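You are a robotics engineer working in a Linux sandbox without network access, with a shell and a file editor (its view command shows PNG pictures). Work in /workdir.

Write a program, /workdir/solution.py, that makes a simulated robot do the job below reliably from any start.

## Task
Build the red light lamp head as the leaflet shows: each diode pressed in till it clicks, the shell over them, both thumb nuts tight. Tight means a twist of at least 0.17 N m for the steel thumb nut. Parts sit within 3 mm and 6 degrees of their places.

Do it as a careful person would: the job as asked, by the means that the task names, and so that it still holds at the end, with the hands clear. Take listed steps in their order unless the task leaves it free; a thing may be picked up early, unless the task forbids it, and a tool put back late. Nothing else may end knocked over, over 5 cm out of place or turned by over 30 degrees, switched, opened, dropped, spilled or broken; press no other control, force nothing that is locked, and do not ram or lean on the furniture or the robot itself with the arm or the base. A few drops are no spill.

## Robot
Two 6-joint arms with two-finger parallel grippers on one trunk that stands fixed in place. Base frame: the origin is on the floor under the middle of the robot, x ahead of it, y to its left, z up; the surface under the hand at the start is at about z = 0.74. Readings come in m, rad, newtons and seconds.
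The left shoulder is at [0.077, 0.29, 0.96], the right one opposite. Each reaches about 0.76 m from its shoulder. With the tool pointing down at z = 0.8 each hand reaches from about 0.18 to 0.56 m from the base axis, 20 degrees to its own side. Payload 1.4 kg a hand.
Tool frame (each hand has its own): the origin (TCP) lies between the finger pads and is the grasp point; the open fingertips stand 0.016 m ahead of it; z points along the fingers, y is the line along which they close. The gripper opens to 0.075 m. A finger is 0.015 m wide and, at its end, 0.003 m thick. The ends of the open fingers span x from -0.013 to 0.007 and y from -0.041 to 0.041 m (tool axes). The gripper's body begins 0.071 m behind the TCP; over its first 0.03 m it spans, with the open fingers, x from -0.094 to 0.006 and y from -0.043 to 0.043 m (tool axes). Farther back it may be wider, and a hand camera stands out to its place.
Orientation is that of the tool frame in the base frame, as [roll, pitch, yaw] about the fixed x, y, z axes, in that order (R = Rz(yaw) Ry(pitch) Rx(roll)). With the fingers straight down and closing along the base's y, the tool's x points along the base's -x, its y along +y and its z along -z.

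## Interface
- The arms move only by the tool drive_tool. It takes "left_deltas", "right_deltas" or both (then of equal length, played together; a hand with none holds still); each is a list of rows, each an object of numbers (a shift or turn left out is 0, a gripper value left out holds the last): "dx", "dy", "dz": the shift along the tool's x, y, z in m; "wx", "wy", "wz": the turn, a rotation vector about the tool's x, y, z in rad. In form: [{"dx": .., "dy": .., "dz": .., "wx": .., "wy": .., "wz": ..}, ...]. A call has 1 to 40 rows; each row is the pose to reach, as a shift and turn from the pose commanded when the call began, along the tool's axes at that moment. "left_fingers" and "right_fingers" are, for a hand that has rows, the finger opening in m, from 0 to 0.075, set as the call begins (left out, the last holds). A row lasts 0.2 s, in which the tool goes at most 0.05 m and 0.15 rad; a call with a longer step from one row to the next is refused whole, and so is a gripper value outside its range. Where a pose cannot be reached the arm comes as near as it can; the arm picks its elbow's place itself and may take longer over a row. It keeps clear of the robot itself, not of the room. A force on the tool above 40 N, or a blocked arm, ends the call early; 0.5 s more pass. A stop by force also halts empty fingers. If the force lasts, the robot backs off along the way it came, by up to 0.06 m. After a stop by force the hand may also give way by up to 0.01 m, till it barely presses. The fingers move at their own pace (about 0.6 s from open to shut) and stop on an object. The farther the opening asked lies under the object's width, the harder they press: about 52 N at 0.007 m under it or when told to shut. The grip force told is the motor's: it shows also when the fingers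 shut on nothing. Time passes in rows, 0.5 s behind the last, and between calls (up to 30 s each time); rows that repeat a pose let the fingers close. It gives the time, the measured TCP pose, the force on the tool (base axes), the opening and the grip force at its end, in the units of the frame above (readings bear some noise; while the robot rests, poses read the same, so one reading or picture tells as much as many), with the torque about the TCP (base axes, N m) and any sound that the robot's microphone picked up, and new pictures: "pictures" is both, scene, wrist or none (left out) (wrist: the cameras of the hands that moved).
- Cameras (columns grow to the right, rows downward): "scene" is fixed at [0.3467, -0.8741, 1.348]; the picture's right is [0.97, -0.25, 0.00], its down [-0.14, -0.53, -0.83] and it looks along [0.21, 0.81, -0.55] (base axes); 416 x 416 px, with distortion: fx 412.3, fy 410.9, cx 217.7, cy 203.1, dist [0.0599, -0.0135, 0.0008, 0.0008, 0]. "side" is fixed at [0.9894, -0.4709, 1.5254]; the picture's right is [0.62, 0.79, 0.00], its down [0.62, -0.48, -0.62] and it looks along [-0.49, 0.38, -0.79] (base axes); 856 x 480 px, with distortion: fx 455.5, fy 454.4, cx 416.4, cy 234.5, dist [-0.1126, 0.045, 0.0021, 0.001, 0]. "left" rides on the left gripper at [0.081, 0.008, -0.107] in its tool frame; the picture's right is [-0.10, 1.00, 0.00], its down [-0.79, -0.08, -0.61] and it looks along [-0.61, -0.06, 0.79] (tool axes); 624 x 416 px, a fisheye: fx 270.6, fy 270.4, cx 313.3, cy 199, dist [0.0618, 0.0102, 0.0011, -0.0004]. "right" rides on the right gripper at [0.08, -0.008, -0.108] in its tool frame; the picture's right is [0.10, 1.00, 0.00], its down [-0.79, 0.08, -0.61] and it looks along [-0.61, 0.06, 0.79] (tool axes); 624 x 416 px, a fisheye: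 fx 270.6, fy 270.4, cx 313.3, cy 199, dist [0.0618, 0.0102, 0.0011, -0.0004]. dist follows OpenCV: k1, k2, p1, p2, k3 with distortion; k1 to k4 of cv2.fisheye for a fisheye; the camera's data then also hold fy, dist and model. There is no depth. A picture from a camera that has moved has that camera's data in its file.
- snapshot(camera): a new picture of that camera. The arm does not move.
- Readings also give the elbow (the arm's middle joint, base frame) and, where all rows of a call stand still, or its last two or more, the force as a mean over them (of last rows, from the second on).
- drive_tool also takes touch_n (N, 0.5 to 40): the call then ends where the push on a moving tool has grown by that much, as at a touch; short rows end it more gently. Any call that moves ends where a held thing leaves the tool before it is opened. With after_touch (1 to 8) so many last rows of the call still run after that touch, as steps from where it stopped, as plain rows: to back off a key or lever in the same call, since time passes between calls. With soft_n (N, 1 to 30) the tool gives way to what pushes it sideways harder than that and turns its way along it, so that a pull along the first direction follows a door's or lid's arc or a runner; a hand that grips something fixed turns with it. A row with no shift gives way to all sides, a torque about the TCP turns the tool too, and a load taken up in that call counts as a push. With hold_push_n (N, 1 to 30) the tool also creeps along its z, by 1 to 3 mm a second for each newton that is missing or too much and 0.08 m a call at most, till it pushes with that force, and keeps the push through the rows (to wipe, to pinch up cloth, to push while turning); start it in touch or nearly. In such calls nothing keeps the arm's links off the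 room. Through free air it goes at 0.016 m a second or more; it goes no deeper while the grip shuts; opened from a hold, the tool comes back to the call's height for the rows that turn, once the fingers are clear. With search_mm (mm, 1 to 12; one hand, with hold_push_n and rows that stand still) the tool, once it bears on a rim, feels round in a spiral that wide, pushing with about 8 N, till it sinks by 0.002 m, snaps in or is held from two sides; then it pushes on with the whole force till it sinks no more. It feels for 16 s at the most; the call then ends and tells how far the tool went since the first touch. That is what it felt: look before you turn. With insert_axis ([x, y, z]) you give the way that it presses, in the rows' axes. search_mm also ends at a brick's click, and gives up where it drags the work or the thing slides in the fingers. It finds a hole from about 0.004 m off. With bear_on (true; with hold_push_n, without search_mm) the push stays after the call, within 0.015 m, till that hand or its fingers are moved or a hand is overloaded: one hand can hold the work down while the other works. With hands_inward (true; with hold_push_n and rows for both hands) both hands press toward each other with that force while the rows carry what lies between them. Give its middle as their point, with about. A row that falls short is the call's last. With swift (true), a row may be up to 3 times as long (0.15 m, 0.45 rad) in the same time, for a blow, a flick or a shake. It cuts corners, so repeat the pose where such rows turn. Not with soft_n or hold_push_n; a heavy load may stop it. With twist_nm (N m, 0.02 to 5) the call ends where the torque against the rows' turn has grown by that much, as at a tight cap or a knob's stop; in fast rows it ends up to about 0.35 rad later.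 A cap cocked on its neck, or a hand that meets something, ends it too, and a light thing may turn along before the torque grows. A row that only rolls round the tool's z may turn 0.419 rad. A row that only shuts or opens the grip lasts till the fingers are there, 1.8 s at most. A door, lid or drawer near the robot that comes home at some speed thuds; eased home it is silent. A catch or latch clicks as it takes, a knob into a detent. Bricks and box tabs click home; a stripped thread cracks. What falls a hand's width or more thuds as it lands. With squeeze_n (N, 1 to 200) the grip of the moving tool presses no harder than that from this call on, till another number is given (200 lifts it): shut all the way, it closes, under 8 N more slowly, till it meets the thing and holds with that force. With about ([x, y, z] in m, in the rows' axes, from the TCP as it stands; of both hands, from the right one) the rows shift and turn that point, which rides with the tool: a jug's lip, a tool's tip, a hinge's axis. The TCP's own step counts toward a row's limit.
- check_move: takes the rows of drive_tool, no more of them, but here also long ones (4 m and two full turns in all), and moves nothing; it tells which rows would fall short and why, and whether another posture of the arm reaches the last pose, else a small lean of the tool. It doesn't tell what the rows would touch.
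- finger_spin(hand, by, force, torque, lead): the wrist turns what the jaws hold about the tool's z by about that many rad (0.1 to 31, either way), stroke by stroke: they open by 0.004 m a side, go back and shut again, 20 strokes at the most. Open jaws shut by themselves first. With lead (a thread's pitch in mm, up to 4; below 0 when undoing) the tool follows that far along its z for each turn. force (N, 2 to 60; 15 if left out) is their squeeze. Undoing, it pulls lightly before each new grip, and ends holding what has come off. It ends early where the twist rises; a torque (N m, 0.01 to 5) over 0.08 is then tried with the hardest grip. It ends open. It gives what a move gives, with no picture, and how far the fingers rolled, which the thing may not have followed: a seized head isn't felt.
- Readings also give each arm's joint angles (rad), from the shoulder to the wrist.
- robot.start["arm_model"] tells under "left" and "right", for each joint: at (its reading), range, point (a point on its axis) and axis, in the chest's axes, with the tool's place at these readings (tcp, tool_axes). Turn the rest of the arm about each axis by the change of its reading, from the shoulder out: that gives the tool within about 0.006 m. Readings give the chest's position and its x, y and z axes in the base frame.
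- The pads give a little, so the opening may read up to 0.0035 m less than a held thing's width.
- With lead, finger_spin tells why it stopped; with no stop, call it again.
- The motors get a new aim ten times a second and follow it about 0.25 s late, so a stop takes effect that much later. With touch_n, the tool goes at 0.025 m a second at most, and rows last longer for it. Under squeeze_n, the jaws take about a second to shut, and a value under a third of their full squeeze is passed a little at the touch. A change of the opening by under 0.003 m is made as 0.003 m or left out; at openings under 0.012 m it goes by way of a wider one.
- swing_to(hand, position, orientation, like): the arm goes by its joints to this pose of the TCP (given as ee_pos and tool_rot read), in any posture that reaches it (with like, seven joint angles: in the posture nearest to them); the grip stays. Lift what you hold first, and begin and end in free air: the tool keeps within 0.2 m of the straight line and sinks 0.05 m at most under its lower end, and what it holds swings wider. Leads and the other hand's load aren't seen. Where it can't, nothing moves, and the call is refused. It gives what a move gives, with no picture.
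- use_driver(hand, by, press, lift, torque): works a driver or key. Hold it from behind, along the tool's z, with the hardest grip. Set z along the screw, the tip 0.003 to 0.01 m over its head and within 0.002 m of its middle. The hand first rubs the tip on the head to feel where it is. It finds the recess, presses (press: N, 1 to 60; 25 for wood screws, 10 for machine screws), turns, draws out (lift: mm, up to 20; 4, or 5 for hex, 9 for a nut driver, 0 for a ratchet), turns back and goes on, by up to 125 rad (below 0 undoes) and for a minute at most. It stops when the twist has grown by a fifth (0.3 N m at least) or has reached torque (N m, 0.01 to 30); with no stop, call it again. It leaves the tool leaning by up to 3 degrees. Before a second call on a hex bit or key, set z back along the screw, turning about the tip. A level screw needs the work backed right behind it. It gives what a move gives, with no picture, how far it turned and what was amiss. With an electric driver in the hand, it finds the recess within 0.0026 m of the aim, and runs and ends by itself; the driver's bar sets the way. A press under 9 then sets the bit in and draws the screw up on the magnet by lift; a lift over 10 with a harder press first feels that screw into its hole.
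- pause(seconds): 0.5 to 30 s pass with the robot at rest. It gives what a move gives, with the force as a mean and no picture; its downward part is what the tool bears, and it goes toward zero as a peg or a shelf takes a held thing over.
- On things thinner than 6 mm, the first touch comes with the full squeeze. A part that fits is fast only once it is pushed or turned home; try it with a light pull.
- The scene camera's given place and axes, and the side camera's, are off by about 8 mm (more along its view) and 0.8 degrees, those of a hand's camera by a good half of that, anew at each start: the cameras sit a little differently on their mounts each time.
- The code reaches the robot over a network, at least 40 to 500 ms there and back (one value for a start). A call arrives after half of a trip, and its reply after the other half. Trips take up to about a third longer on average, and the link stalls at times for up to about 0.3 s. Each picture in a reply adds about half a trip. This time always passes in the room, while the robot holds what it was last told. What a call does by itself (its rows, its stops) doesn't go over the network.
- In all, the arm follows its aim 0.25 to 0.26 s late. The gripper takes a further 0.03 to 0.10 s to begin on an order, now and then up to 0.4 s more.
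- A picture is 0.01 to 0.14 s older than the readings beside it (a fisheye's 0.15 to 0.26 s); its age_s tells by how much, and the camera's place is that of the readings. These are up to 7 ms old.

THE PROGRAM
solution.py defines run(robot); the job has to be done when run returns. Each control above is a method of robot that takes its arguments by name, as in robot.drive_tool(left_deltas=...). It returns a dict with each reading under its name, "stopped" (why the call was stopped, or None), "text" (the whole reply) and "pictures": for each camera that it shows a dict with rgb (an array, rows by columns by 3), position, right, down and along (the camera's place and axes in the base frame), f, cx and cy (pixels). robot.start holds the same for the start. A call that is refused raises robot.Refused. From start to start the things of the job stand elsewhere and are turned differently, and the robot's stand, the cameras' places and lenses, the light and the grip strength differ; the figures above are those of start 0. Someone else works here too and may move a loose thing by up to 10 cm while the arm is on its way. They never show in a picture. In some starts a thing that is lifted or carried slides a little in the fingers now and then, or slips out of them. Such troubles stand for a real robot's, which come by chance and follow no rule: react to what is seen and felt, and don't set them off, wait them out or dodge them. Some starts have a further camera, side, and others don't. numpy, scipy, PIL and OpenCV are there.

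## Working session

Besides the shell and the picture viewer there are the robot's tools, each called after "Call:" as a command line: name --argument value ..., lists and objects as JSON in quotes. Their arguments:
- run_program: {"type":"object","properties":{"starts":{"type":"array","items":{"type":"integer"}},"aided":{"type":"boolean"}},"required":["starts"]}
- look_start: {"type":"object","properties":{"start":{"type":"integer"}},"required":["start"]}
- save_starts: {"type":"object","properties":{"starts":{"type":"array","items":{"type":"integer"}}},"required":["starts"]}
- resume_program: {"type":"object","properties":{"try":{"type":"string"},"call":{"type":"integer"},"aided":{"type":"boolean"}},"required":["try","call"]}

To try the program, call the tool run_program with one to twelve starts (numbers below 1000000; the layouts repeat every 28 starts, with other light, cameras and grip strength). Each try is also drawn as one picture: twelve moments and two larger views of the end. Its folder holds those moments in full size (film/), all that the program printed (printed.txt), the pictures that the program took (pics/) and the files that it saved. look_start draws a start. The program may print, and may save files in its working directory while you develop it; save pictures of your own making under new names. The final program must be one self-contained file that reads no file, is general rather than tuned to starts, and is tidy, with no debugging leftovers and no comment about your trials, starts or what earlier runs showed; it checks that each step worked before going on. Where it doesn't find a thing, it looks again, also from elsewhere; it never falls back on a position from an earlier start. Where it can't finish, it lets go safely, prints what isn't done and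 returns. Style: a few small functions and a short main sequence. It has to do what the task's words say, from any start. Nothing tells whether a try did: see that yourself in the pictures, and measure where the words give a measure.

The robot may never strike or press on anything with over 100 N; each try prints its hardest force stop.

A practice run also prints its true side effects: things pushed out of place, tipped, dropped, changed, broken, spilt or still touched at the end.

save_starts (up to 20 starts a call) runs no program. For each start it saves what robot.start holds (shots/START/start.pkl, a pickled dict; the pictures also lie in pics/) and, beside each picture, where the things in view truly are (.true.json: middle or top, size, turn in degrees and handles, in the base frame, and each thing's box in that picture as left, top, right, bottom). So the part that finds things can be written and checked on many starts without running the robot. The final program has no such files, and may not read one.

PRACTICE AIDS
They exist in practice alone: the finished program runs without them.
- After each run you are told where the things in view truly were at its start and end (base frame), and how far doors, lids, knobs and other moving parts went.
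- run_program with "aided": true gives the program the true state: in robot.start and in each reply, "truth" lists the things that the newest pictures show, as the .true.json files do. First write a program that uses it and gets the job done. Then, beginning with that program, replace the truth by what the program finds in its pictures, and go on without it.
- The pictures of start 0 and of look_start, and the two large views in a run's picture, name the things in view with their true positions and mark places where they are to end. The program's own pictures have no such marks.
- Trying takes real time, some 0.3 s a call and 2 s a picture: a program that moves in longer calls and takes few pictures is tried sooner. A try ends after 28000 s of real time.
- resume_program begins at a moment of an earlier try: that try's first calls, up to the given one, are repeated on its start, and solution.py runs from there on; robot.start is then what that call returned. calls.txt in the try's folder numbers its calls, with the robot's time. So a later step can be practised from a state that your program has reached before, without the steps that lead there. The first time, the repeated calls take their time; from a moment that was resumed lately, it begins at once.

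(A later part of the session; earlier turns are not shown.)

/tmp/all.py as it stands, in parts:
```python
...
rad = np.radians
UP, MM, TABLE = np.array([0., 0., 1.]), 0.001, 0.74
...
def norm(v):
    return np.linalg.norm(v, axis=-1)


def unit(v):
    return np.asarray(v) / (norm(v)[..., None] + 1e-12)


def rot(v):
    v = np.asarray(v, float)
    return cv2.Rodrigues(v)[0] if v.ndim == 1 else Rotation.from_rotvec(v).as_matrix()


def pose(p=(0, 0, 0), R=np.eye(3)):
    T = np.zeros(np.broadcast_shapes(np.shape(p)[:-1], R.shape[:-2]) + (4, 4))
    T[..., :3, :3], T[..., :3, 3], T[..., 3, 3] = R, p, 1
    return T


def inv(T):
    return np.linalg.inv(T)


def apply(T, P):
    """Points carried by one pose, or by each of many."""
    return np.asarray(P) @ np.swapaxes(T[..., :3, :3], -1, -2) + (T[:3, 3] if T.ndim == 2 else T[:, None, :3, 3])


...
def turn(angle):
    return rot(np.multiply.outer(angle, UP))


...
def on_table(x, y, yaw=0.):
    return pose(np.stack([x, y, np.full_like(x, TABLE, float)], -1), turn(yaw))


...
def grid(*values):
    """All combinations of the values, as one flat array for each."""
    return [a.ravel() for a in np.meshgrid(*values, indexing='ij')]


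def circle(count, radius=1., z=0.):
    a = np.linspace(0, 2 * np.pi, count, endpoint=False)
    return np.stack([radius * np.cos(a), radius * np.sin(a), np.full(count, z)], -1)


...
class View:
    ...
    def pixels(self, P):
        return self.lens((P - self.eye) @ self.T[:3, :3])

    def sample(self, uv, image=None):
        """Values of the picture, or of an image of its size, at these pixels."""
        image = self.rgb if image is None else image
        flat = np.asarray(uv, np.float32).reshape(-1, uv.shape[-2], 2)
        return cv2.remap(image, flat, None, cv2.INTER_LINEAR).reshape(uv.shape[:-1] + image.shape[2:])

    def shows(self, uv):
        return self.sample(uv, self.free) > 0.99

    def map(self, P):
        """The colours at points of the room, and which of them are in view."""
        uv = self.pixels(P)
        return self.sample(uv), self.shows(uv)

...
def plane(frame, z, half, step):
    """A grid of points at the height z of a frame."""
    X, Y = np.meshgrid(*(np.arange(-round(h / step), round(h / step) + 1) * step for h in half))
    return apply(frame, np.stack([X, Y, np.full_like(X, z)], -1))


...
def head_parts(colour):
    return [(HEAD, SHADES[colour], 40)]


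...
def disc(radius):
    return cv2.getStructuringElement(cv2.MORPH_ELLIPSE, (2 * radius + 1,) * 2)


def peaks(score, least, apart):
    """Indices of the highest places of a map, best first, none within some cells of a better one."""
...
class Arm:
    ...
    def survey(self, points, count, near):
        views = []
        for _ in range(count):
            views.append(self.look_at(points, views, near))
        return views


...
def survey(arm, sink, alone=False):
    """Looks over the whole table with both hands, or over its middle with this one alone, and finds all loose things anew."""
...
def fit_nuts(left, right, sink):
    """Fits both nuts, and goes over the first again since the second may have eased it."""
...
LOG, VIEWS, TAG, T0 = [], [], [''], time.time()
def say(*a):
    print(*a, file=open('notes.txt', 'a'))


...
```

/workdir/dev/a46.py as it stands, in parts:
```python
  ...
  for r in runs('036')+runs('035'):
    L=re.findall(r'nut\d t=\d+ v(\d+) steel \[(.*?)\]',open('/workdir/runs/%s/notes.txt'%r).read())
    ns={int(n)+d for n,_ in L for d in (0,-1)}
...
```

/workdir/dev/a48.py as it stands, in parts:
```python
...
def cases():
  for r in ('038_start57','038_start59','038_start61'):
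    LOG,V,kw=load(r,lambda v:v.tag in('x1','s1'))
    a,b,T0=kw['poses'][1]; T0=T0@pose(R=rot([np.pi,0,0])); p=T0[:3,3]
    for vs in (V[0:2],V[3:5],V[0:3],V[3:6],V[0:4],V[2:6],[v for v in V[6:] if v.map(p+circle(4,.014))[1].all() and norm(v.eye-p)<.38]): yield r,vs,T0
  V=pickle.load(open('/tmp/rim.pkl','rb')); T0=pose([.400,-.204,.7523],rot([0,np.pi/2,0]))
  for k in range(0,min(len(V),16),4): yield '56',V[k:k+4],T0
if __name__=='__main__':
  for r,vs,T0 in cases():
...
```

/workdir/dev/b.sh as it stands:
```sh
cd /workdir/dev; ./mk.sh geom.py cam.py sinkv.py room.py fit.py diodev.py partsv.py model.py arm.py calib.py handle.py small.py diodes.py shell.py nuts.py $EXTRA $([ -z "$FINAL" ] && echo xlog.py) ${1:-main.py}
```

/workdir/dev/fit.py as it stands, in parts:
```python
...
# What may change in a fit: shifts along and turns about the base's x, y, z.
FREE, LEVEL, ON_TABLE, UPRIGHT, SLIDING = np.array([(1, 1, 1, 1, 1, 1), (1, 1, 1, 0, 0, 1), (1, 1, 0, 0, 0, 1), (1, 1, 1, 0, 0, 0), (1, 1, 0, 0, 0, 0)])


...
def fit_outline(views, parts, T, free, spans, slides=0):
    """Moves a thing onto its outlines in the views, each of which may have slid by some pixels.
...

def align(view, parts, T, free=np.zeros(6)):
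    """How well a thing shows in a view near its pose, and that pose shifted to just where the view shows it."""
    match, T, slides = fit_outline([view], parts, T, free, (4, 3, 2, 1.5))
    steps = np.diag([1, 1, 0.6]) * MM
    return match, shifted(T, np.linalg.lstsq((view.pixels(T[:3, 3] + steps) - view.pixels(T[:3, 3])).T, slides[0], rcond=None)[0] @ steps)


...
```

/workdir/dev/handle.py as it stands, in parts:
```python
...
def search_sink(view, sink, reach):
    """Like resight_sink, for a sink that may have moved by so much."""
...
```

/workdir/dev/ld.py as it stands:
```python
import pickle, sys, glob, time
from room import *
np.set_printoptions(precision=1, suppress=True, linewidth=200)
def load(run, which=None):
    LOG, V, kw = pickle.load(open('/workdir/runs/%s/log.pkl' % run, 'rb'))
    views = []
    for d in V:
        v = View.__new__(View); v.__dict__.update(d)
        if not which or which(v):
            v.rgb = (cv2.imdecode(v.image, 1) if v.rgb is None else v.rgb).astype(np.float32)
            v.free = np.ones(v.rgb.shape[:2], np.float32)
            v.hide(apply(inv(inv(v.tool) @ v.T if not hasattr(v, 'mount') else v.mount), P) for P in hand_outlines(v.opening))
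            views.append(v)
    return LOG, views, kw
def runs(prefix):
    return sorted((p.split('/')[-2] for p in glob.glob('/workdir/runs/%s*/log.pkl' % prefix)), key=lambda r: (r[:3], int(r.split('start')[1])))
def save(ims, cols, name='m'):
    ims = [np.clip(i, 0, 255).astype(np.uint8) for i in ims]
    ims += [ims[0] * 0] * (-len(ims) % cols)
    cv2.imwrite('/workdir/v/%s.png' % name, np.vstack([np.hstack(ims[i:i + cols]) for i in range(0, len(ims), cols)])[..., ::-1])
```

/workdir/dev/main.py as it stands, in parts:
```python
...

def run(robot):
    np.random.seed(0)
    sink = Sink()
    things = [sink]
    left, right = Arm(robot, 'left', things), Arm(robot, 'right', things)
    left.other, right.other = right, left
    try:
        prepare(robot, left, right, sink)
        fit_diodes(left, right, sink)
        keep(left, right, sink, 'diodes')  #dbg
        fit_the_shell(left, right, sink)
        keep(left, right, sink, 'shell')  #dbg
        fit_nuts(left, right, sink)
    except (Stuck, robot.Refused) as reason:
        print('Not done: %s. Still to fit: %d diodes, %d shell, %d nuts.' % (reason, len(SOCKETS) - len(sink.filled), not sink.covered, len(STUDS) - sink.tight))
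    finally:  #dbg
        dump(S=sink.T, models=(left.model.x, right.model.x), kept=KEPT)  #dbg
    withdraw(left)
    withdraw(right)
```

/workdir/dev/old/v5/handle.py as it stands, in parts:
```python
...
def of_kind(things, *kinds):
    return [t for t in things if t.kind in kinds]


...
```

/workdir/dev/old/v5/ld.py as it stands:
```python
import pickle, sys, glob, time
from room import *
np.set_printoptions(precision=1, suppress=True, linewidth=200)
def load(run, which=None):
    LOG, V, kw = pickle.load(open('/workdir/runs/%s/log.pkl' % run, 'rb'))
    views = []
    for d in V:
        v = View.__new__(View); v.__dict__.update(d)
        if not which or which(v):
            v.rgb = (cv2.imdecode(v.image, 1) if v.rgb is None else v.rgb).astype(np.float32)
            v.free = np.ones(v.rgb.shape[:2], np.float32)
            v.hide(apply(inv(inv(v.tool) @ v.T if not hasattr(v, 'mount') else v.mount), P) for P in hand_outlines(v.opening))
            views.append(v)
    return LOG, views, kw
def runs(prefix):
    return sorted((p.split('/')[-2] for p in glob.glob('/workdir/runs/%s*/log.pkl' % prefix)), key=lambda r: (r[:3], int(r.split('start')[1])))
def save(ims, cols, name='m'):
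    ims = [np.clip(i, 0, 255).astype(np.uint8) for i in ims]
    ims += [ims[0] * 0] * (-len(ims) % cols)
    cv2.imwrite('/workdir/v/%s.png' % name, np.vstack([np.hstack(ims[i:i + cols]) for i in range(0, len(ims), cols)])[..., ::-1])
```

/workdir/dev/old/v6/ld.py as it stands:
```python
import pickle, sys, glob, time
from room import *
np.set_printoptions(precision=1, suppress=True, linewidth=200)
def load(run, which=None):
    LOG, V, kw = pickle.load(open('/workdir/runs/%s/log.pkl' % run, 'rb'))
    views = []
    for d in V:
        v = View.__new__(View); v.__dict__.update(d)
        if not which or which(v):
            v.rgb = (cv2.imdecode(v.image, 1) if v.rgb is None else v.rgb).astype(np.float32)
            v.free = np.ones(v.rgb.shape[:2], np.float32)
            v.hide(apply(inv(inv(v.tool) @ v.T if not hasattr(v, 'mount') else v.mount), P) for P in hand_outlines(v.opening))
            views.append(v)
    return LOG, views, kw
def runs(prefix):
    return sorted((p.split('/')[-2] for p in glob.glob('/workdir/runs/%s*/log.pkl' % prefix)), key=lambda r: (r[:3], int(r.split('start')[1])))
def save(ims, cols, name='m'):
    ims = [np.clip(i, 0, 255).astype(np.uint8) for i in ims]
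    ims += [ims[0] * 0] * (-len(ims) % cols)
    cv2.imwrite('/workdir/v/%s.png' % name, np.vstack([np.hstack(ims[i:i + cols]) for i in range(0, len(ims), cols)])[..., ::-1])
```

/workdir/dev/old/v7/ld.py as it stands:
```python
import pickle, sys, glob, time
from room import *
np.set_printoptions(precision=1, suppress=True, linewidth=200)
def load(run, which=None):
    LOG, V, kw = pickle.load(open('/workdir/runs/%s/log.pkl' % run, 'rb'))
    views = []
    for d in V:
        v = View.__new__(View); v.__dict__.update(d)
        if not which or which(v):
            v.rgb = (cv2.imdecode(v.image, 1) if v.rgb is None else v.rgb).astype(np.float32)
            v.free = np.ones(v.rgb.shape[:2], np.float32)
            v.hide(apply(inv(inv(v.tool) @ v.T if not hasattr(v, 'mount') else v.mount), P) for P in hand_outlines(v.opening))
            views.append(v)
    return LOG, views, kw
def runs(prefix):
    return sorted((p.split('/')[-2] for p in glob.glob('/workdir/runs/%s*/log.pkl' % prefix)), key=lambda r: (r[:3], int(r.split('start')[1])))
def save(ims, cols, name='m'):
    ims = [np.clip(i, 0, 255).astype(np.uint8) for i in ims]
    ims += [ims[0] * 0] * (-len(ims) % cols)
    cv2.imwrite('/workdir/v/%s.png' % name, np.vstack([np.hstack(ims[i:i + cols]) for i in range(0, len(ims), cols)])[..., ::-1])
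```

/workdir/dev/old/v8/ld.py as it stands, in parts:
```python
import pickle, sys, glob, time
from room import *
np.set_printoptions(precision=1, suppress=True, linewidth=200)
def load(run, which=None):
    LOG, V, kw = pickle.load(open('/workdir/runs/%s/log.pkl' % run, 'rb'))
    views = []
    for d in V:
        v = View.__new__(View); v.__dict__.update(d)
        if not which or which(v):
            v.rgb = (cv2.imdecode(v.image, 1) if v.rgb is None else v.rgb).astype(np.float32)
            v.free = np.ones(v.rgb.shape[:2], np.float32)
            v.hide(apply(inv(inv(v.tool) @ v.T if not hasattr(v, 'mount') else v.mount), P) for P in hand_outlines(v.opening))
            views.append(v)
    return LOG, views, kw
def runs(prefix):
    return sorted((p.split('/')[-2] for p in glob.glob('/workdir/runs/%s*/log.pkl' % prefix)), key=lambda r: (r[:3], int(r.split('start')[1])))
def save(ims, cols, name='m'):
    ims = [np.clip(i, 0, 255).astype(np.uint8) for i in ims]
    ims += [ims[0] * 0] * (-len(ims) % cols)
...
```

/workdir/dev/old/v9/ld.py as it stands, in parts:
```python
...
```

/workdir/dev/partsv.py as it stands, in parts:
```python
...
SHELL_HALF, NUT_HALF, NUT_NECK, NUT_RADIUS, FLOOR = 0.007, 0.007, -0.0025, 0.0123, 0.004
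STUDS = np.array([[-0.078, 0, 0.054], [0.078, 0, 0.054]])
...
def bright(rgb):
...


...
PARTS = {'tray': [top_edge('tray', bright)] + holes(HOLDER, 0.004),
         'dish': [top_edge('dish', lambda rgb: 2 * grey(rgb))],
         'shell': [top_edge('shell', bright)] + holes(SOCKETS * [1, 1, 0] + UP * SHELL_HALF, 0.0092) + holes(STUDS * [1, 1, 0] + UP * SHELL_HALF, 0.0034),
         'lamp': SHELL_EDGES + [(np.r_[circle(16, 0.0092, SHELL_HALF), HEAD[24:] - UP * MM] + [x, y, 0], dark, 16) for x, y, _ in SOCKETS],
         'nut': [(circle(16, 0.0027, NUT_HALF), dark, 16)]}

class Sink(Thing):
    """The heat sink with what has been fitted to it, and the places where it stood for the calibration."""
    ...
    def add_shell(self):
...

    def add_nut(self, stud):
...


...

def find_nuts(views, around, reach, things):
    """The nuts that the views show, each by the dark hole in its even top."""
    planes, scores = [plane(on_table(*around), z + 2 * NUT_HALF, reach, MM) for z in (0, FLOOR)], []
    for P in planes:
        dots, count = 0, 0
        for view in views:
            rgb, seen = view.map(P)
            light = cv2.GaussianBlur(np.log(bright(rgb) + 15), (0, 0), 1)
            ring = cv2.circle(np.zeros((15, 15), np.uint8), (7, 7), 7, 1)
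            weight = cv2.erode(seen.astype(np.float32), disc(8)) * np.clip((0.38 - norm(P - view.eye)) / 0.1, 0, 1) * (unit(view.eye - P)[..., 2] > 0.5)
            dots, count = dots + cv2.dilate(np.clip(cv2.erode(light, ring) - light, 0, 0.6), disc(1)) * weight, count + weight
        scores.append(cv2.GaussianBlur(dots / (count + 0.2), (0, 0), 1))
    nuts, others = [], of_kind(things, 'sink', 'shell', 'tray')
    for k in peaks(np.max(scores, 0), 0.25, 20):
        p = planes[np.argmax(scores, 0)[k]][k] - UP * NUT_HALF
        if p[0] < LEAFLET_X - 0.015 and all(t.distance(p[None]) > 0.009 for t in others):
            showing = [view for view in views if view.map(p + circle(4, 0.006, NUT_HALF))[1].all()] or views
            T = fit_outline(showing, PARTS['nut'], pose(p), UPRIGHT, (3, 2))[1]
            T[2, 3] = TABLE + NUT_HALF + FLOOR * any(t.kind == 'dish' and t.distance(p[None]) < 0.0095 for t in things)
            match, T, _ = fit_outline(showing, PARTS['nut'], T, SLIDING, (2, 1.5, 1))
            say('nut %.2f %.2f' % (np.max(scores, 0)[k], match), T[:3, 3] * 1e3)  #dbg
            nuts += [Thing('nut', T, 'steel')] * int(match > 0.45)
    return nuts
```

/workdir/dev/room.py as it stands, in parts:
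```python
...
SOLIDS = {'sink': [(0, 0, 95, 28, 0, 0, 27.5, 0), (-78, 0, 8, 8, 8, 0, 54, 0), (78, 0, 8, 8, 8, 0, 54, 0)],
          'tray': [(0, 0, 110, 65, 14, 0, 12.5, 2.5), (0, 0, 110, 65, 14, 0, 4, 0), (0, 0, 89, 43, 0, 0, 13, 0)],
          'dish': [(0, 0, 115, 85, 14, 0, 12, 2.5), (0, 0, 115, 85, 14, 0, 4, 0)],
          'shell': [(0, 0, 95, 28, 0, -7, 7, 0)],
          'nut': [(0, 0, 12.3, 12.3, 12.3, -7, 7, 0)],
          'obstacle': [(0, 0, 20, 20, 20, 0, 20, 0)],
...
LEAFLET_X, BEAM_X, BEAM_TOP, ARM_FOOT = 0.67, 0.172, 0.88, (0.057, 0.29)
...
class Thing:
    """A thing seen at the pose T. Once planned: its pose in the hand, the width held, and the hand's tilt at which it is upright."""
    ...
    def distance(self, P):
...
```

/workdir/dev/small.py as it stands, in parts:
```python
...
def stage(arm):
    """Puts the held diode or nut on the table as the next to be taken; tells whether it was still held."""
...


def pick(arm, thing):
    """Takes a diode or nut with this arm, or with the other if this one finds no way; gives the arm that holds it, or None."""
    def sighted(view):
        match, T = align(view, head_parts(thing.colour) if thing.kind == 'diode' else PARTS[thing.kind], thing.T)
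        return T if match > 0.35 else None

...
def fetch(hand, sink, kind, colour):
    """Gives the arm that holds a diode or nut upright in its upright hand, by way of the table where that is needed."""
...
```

```bash
cd /workdir/runs && grep -n -B3 -A2 "LOST" 034_start14/notes.txt | cut -c1-200; sed -n 150,160p 036_start56/notes.txt | cut -c1-200; cd ../dev; python3 - <<'E'
from ld import *
for r,t in (('036_start56',1110.8),('037_start61',335.9),('035_start28',1366.1)):
    LOG,V,kw=load(r,lambda v:False)
    for l in LOG:
        if t-9<l['clock']<t+1: print(r,l['side'],'%.1f'%l['clock'],l['T'][:3,3]*1e3,'op %.1f'%(l['opening']*1e3))
E
```

```text
41-d3 t=364 v65 red [463.9  93.  752.7] tilt 92 az -1 m 0.82 tries 0 ('true', [5.9, -3.0, 0.7], 90)
42-   plan left lean 100 at [-0.   0.  17.5] w 0.016 0.014 tilt 8 roll -1 cost 9.3 of 11.9
43-   take: seen shift [-0.3  0.1 -0.1] miss [-0.5 -0.2 -1.  -0.1  0.1  0.1] F [-1.2  0.1  4.4]
44:   LOST diode 0.0
45-d3 t=390 v69 red [497.2 225.8 748.5] tilt 90 az -41 m 0.85 tries 0 ('true', [7.2, -2.2, 0.5], 90)
46-   plan left lean 110 at [-0.2  0.  17. ] w 0.016 0.014 tilt 19 roll -16 cost 8.3 of 9.7
--
84-d7 t=624 v102 red [464.7  94.7 752.7] tilt 90 az -2 m 0.85 tries 0 ('true', [6.7, -2.3, 0.7], 90)
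85-   plan left lean 100 at [-0.   0.  17.5] w 0.016 0.014 tilt 10 roll -1 cost 9.3 of 12.0
86-   take: seen shift [-0.4 -0.1 -0.1] miss [-0.6 -0.2 -1.4  0.3  0.   0.1] F [ 1.2 -0.6  8.6]
87:   LOST diode 0.0
88-d7 t=653 v106 red [466.4  97.5 752.9] tilt 92 az -6 m 0.70 tries 1 ('true', [5.4, -2.5, 0.9], 90)
89-   plan left lean 100 at [-3.   0.  17.5] w 0.016 0.014 tilt 8 roll -1 cost 9.6 of 12.7
90-   take: seen shift [ 0.4 -0.5  0.1] miss [-0.1 -0.2 -1.  -0.2 -0.1 -0. ] F [0.3 0.9 7. ]
91:   LOST diode 0.0
92-d7 t=682 v110 red [466.3  99.1 753. ] tilt 90 az -5 m 0.72 tries 2 ('true', [5.3, -2.9, 1.0], 90)
93-   plan left lean 180 at [ 0.  0. 13.] w 0.025 0.008 tilt 16 roll 0 cost 10.0 of 11.1
nut 0.54 0.98 [ 479.4 -261.5  747. ]
nut0 t=1094 v140 steel [ 479.4 -261.5  747. ] tilt 0 az 0 m 1.00 tries 0 ('true', [-5.6, 0.5, 0.0], 0)
   plan right lean 0 at [ 0.  0. 12.] w 0.0246 0.014 tilt -0 roll 0 cost 0.7 of 0.8
   take: seen shift [ 0.2 -1.3  0.3] miss [-0.2  0.1  0.9 -0.2 -0.2 -0.1] F [ 0.4  0.  -0.4]
   stage at [ 300. -200.] heading -15 option 2 cost 0.7
   [t=1110.8 nut0] ['stopped in row 8 (right hand): the held thing left the tool']
   travel missed [45.8 -1.7 61.9] [ 300.3 -200.1  778.1] [ 17.9  23.5 127.4  28.1  90.9  33.1]
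   LOST nut 0.0
tray 0.94 0.64 [537.2  51.8]
dish 0.91 0.87 [ 544.5 -369.4]
nut 0.53 0.74 [ 583.1 -411.7  751. ]
036_start56 right 1102.7 [ 478.8 -263.   758.6] op 38.9
036_start56 right 1103.7 [ 479.8 -263.1  758.3] op 38.9
036_start56 right 1105.2 [ 480.6 -263.2  758.4] op 23.1
036_start56 right 1107.0 [ 480.  -263.   786.6] op 23.1
036_start56 right 1110.8 [ 346.6 -201.8  791.5] op 0.0
037_start61 right 327.9 [ 566.1 -453.3  811.3] op 74.5
037_start61 right 329.9 [ 561.  -453.4  792.3] op 38.4
037_start61 right 331.1 [ 561.8 -451.1  782.7] op 38.4
037_start61 right 333.0 [ 562.4 -451.2  765. ] op 38.4
037_start61 right 334.4 [ 562.2 -451.1  764.8] op 23.6
037_start61 right 335.9 [ 562.5 -451.   792.3] op 0.0
035_start28 left 1357.6 [442.8 103.7 799.4] op 30.3
035_start28 left 1359.3 [442.1 104.4 789. ] op 30.3
035_start28 left 1360.4 [442.5 105.5 787.7] op 30.3
035_start28 left 1362.4 [442.6 105.6 771.2] op 30.3
035_start28 left 1363.4 [442.7 105.6 770.3] op 30.3
035_start28 left 1365.0 [442.4 106.4 769.3] op 14.4
035_start28 left 1366.1 [442.1 105.8 780.7] op 0.0
```

```bash
cd /workdir/dev && python3 - <<'E'
s=open('partsv.py').read()
a=s.index('def find_nuts(')
s=s[:a]+'''def light(rgb):
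    return cv2.GaussianBlur(np.log(bright(rgb) + 15), (0, 0), 1)


def dots(rgb):
    """High where a picture with a pixel to the mm shows a nut's dark hole in an even face."""
    ring = cv2.circle(np.zeros((15, 15), np.uint8), (7, 7), 7, 1)
    return cv2.dilate(np.clip(cv2.erode(light(rgb), ring) - light(rgb), 0, 0.6), disc(1))


def glints(rgb):
    """High on the fine bright lines that the knurl of a tipped nut shows."""
    return cv2.morphologyEx(np.log(rgb[..., 2] + 15), cv2.MORPH_TOPHAT, disc(2))


def near_map(views, P, feature, blur):
    """A feature of the pictures on a level grid of points, as the mean over the views that show each from near above."""
    total, count = 0, 0
    for view in views:
        rgb, seen = view.map(P)
        weight = cv2.erode(seen.astype(np.float32), disc(8)) * np.clip((0.38 - norm(P - view.eye)) / 0.1, 0, 1) * (unit(view.eye - P)[..., 2] > 0.5)
        total, count = total + feature(rgb) * weight, count + weight
    return cv2.GaussianBlur(total / (count + 0.2), (0, 0), blur)


def fit_flat_nut(views, p, floor):
    """The pose of a nut that lies on one of its faces near a point, or None; it is upside down if its collar shows."""
    T = fit_outline(views, PARTS['nut'], pose(p), UPRIGHT, (3, 2))[1]
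    match, T, slides = fit_outline(views, PARTS['nut'], pose([*T[:2, 3], floor + NUT_HALF]), SLIDING, (2, 1.5, 1))
    with_collar = fit_outline(views, PARTS['nut'] + PARTS['collar'], T, FIXED, (1.2, 1), slides)[0]
    say('nut %.2f collar %.2f' % (match, with_collar - match / 2), T[:3, 3] * 1e3)  #dbg
    if match > 0.45:
        return T @ pose(R=rot([np.pi * (with_collar - match / 2 > 0.1), 0, 0]))


def fit_tipped_nut(views, p, floor):
    """The pose of a nut that stands or leans on its rim near a point, by its knurl and its holes, or None."""
    x, y, heading, tilt = grid(*np.add.outer(p[:2], np.arange(-6, 6.1, 1.5) * MM), rad(np.arange(0, 360, 7.5)), rad([90, 46]))
    T = pose(np.stack([x, y, floor + np.sin(tilt) * NUT_RADIUS - np.cos(tilt) * NUT_NECK], -1), turn(heading) @ rot(np.outer(tilt, [0, 1, 0])))
    arc, knurl, hole = circle(24, NUT_RADIUS)[7:18], 0, 0
    for view in views:
        lines, lit = cv2.GaussianBlur(np.minimum(glints(view.rgb), 0.4), (0, 0), 1), light(view.rgb)
        at = lambda P, image: view.sample(view.pixels(apply(T, P)), image)
        toward = np.einsum('nij,ni->nj', T[:, :3, :3], unit(view.eye - T[:, :3, 3]))
        for z, weight in ((-5, -1 / 4), (-1, 1 / 3), (2.25, 1 / 3), (5.5, 1 / 3), (9.5, -1 / 4)):
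            knurl += weight * np.mean(at(arc + UP * z * MM, lines) * np.clip(toward @ unit(arc).T, 0, 1), 1) / len(views)
        for z in (NUT_HALF, -NUT_HALF):
            darker = at(circle(8, 0.0055, z), lit).min(1) - at(circle(4, MM, z), lit).mean(1)
            hole += np.clip(darker, 0, 0.6) * np.clip(4 * np.sign(z) * toward[:, 2], 0, 1) / len(views)
    k = np.argmax(knurl + 0.15 * hole)
    say('tipped nut %.3f %.2f' % (knurl[k], hole[k]), T[k, :3, 3] * 1e3, T[k, :3, 2] * 10, len(views))  #dbg
    if knurl[k] > 0.025 and hole[k] > 0.04:
        return T[k]


def find_nuts(views, around, reach, things):
    """The loose nuts that the views show; once their turn has come, also those that have fallen onto their rim."""
    planes = [plane(on_table(*around), z, reach, MM) for z in (2 * NUT_HALF, 2 * NUT_HALF + FLOOR)]
    scores = [near_map(views, P, dots, 1) for P in planes]
    spots = [(planes[np.argmax(scores, 0)[k]][k] - UP * NUT_HALF, fit_flat_nut) for k in peaks(np.max(scores, 0), 0.25, 20)]
    if of_kind(things, 'sink')[0].covered:
        spots += [(planes[1][k], fit_tipped_nut) for k in peaks(near_map(views, planes[1], glints, 5), 0.08, 20)]
    nuts, others = [], of_kind(things, 'sink', 'shell', 'tray')
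    for p, fit in spots:
        showing = [view for view in views if view.map(p + circle(4, 0.006, NUT_HALF))[1].all() and norm(view.eye - p) < 0.4]
        if showing and BEAM_X < p[0] < LEAFLET_X - 0.015 and all(t.distance(p[None]) > 0.009 for t in others + nuts):
            in_dish = any((abs(apply(inv(t.T), p)[:2]) < np.array(SOLIDS['dish'][0][2:4]) * MM).all() for t in of_kind(things, 'dish'))
            T = fit(showing, p, TABLE + FLOOR * in_dish)
            nuts += [] if T is None else [Thing('nut', T, 'steel')]
    return nuts
'''
s=s.replace("""         'nut': [(circle(16, 0.0027, NUT_HALF), dark, 16)]}""","""         'nut': [(circle(16, 0.0027, NUT_HALF), dark, 16)],
         'collar': [(circle(24, 0.008, NUT_HALF), norm, 16)]}""")
open('partsv.py','w').write(s)
s=open('fit.py').read()
s=s.replace("""FREE, LEVEL, ON_TABLE, UPRIGHT, SLIDING = np.array([(1, 1, 1, 1, 1, 1), (1, 1, 1, 0, 0, 1), (1, 1, 0, 0, 0, 1), (1, 1, 1, 0, 0, 0), (1, 1, 0, 0, 0, 0)])
""","""FREE, LEVEL, ON_TABLE = np.array([(1, 1, 1, 1, 1, 1), (1, 1, 1, 0, 0, 1), (1, 1, 0, 0, 0, 1)])
UPRIGHT, SLIDING, FIXED = np.array([(1, 1, 1, 0, 0, 0), (1, 1, 0, 0, 0, 0), (0, 0, 0, 0, 0, 0)])
""")
s=s.replace("def align(view, parts, T, free=np.zeros(6)):","def align(view, parts, T, free=FIXED):")
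open('fit.py','w').write(s)
s=open('small.py').read()
s=s.replace("""        match, T = align(view, head_parts(thing.colour) if thing.kind == 'diode' else PARTS[thing.kind], thing.T)
""","""        if thing.kind == 'nut' and thing.T[2, 2] < 0.9:
            return thing.T
        match, T = align(view, head_parts(thing.colour) if thing.kind == 'diode' else PARTS['nut'], thing.T)
""")
open('small.py','w').write(s)
E
cat > a49.py <<'E'
from ld import *
import builtins; OUT=[]; builtins.say=lambda *a:OUT.append(' '.join(map(str,a)))
from handle import *
import re
from multiprocessing import Pool
np.set_printoptions(precision=0)
def mk(kept):
    sink=Sink(); sink.T=np.array(kept['sink']); sink.filled=list(range(8)); sink.add_shell()
    return [sink]+[Thing(k,np.array(T),c) for k,T,c in kept['things'] if k in('tray','dish')]
def job(r):
    LOG,V,kw=load(r,lambda v:v.tag.startswith('nut'))
    if 'shell' not in kw['kept']: return r,[]
    things=mk(kw['kept']['shell']); sink=things[0]; OUT.clear()
    L={int(n):np.array(p.split(),float)/1e3 for n,p in re.findall(r'nut\d t=\d+ v(\d+) steel \[(.*?)\]',open('/workdir/runs/%s/notes.txt'%r).read())}
    for i,v in enumerate(V):
        if v.opening>.07 or v.n in L or i%3==0: search_sink(v,sink,.12)
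        if v.tag=='nut1' and not sink.tight: sink.add_nut(STUDS[0])
        if v.n in L:
            f=find_nuts([V[i-1],v],L[v.n][:2],(.07,.07),things); OUT.append('=> %s'%[int(t.T[2,2]) for t in f])
    o=[v for v in V if v.opening>.07][:14]
    return r,list(OUT)
if __name__=='__main__':
  for r in ('038_start57','038_start59','038_start61'):
    LOG,V,kw=load(r,lambda v:v.tag in('x1','s1','x2','s2'))
    sink=Sink(); sink.T=kw['S']; sink.covered=True
    things=[sink]+[Thing(k,T,c) for k,T,c in kw['things'] if k not in('nut','sink')]
    for step in (1,2):
        a,b,T0=kw['poses'][step]; W=[v for v in V if a<=v.n<b]
        for vs,around,reach in ((W[0:2],T0[:2,3],(.07,.07)),(W[3:5],T0[:2,3],(.07,.07)),(W[1:3],T0[:2,3],(.07,.07)),(W[6:],(.42,-.09),(.25,.48))):
            OUT.clear(); f=find_nuts(vs,around,reach,things); print(r,step,[int(round(t.T[2,2])) for t in f],' | '.join(OUT))
  for r,o in Pool(2).imap(job,runs('034')+runs('035')+runs('036')): print(r,' | '.join(re.sub(r'^nut (.*) collar (.*) \[.*',r'\1/\2',x) for x in o))
E
time python3 a49.py | tr -s ' '
```

```text
038_start57 1 [0] nut 0.36 collar 0.06 [ 321. -214. 747.] | tipped nut 0.077 0.30 [ 321. -221. 752.] [ 3. 10. 0.] 2
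038_start57 1 [0] tipped nut 0.063 0.30 [ 321. -221. 752.] [4. 9. 0.] 2
038_start57 1 [0] nut 0.29 collar 0.13 [ 321. -210. 747.] | tipped nut 0.054 0.60 [ 321. -220. 752.] [4. 9. 0.] 2
038_start57 1 [1, 0] nut 0.95 collar 0.09 [ 597. -415. 751.] | tipped nut 0.067 0.19 [ 323. -221. 752.] [ 3. 10. 0.] 4 | tipped nut 0.050 0.02 [ 177. -236. 752.] [10. 0. 0.] 2
038_start57 2 [-1] nut 0.90 collar 0.28 [ 300. -198. 747.]
038_start57 2 [-1] nut 0.99 collar 0.31 [ 300. -198. 747.] | tipped nut 0.064 0.00 [ 282. -143. 752.] [-9. 5. 0.] 1
038_start57 2 [-1] nut 0.95 collar 0.34 [ 300. -198. 747.]
038_start57 2 [-1, 1] nut 0.93 collar 0.25 [ 300. -198. 747.] | nut 0.93 collar 0.03 [ 596. -415. 751.]
038_start59 1 [0] tipped nut 0.070 0.30 [ 301. -260. 752.] [ 1. 10. 0.] 2
038_start59 1 [0] nut 0.29 collar 0.10 [ 369. -203. 751.] | tipped nut 0.068 0.57 [ 299. -261. 752.] [ 3. 10. 0.] 2
038_start59 1 [0] nut 0.33 collar 0.07 [ 302. -256. 747.] | tipped nut 0.057 0.43 [ 299. -262. 752.] [5. 9. 0.] 2
038_start59 1 [1, 0] nut 0.90 collar 0.03 [ 558. -290. 751.] | tipped nut 0.054 0.20 [ 300. -262. 752.] [ 3. 10. 0.] 4
038_start59 2 [-1] nut 0.95 collar 0.22 [ 300. -219. 747.]
038_start59 2 [-1] nut 0.95 collar 0.32 [ 300. -219. 747.]
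038_start59 2 [-1] nut 0.99 collar 0.22 [ 300. -220. 747.]
038_start59 2 [-1, 1] nut 0.93 collar 0.27 [ 301. -220. 747.] | nut 0.97 collar 0.04 [ 558. -289. 751.] | tipped nut 0.015 0.15 [526. 236. 751.] [6. 4. 7.] 3
038_start61 1 [0] nut 0.31 collar 0.14 [ 320. -231. 747.] | tipped nut 0.064 0.60 [ 319. -240. 752.] [ 3. 10. 0.] 2
038_start61 1 [0] nut 0.31 collar 0.14 [ 316. -249. 747.] | tipped nut 0.067 0.30 [ 319. -240. 752.] [ 3. 10. 0.] 2
038_start61 1 [0] tipped nut 0.066 0.30 [ 318. -240. 752.] [4. 9. 0.] 2
038_start61 1 [1, 0] nut 0.88 collar 0.02 [ 567. -451. 751.] | tipped nut 0.051 0.18 [ 319. -240. 752.] [4. 9. 0.] 3
038_start61 2 [-1] nut 0.93 collar 0.34 [ 301. -178. 747.] | tipped nut 0.016 0.13 [ 348. -111. 752.] [-8. -6. 0.] 2
038_start61 2 [-1] nut 0.91 collar 0.29 [ 301. -178. 747.] | tipped nut 0.003 0.28 [ 343. -103. 751.] [ 7. -3. 7.] 2
038_start61 2 [-1] nut 0.91 collar 0.36 [ 301. -177. 747.] | tipped nut 0.043 0.00 [ 345. -109. 751.] [5. 5. 7.] 2
038_start61 2 [-1] nut 0.94 collar 0.28 [ 301. -178. 747.]
034_start4 0.95/0.02 | 0.89/0.02 | => [1, 1] | 0.88/0.03 | => [1] | 0.76/-0.00 | => [1] | 0.94/0.05 | => [1]
034_start5 0.94/0.01 | => [1] | 0.96/0.03 | => [1] | 0.96/0.01 | => [1] | 0.83/-0.08 | => [1] | 0.95/0.02 | => [1]
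034_start14 0.97/0.01 | 0.96/0.01 | => [1, 1] | 0.97/0.01 | => [1] | 0.95/0.02 | => [1] | 0.92/0.02 | => [1]
034_start23 0.97/0.01 | => [1] | 0.99/0.02 | => [1] | 0.94/0.01 | => [1] | 0.96/0.01 | => [1] | 0.98/0.04 | tipped nut 0.022 0.30 [ 278. -136. 751.] [7. 0. 7.] 2 | => [1]
035_start28 0.97/0.06 | => [1] | 0.97/0.04 | => [1] | 0.84/-0.09 | => [1] | 0.96/0.03 | => [1] | 0.96/0.04 | => [1]
035_start31 0.97/0.01 | => [1] | 0.98/0.01 | => [1] | 0.95/0.01 | => [1] | 0.99/0.01 | => [1]
035_start34 0.76/0.03 | => [1] | 0.83/0.02 | => [1] | 0.84/0.01 | => [1] | 0.82/0.00 | => [1] | 0.87/0.03 | => [1]
035_start35 0.93/0.01 | 0.22/0.03 | => [1] | 0.89/0.02 | => [1] | 0.97/0.01 | => [1] | 0.98/0.03 | 0.57/0.08 | => [1, 1]
035_start36 0.91/0.02 | 0.90/-0.03 | => [1, 1] | 0.96/0.02 | => [1] | 0.95/0.01 | => [1] | 0.98/0.01 | => [1]
035_start47 0.96/0.02 | => [1] | 0.98/0.03 | => [1] | 0.96/0.02 | => [1] | 0.97/0.03 | 0.31/0.13 | => [1]
036_start37 0.98/0.01 | tipped nut 0.026 0.00 [ 377. -360. 756.] [10. 0. 0.] 2 | => [1] | 0.92/0.01 | => [1] | 0.92/0.02 | => [1] | 0.95/0.01 | => [1] | 0.92/0.01 | => [1] | 0.92/0.06 | => [1]
036_start38 0.98/0.00 | 0.98/0.01 | => [1, 1] | 0.98/0.02 | => [1] | 0.96/0.03 | => [1] | 0.99/0.02 | => [1]
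036_start39 0.95/0.02 | => [1] | 0.97/0.04 | => [1] | 0.92/-0.13 | => [1] | 0.94/0.03 | => [1]
036_start40 0.90/0.00 | => [1] | 0.95/0.01 | => [1] | 0.59/-0.03 | => [1] | 0.96/0.01 | => [1]
036_start41 0.91/0.01 | => [1] | 0.91/0.03 | => [1] | 0.57/-0.00 | => [1] | 0.97/0.01 | => [1]
036_start42 0.98/0.02 | 0.97/0.01 | => [1, 1] | 0.96/0.03 | => [1] | 0.97/0.03 | => [1] | 0.95/0.03 | => [1]
036_start43 0.97/0.01 | 0.97/0.01 | => [1, 1] | 0.99/0.01 | tipped nut 0.024 0.60 [ 276. -141. 751.] [7. 0. 7.] 1 | => [1] | 0.99/0.01 | => [1] | 0.97/0.03 | => [1]
036_start44 
036_start52 0.87/0.00 | => [1] | 0.91/0.02 | => [1] | 0.91/0.01 | => [1] | 0.93/0.02 | => [1]
036_start56 0.98/0.01 | => [1] | 0.98/0.01 | => [1] | 0.93/0.01 | tipped nut 0.056 0.00 [ 287. -146. 752.] [-10. 0. 0.] 1 | => [1]
real	1m45.994s
user	2m12.895s
sys	0m4.994s
```

```bash
cd /workdir/dev && sed -i 's|with_collar - match / 2 > 0.1)|with_collar - match / 2 > 0.15)|; s|if knurl\[k\] > 0.025 and hole\[k\] > 0.04:|if knurl[k] > 0.035 and hole[k] > 0.08:|' partsv.py && python3 - <<'E'
s=open('main.py').read()
s=s.replace("def run(robot):",'''def upset(left, right, sink):
    global align
    for steps in (2, 1):
        TAG[0] = 'upset%d' % steps
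        arm = fetch(right, sink, 'nut', 'steel'); nut = arm.held; stage(arm)
        real = align
        align = lambda view, parts, T, *a: (1, T)
        nut.T = pose(nut.at + UP * 0.001, rot([np.pi, 0, 0]))
        for step in range(steps):
            nut.tries = 0
            holder = pick(arm, nut)
            if holder: stage(holder)
        align = real
        nut.tries, nut.match = 2, 0
    TAG[0] = 'upset'
    survey(right, sink)


def run(robot):''')
s=s.replace("        fit_nuts(left, right, sink)","        upset(left, right, sink)\n        fit_nuts(left, right, sink)")
open('x7.py','w').write(s)
E
./b.sh && python3 mock.py | tail -2; ./b.sh x7.py
```

```text
built 1975
time 1319.0999999999922 calls 565 cpu 26.56861639022827 pictures 136
built 1994
```

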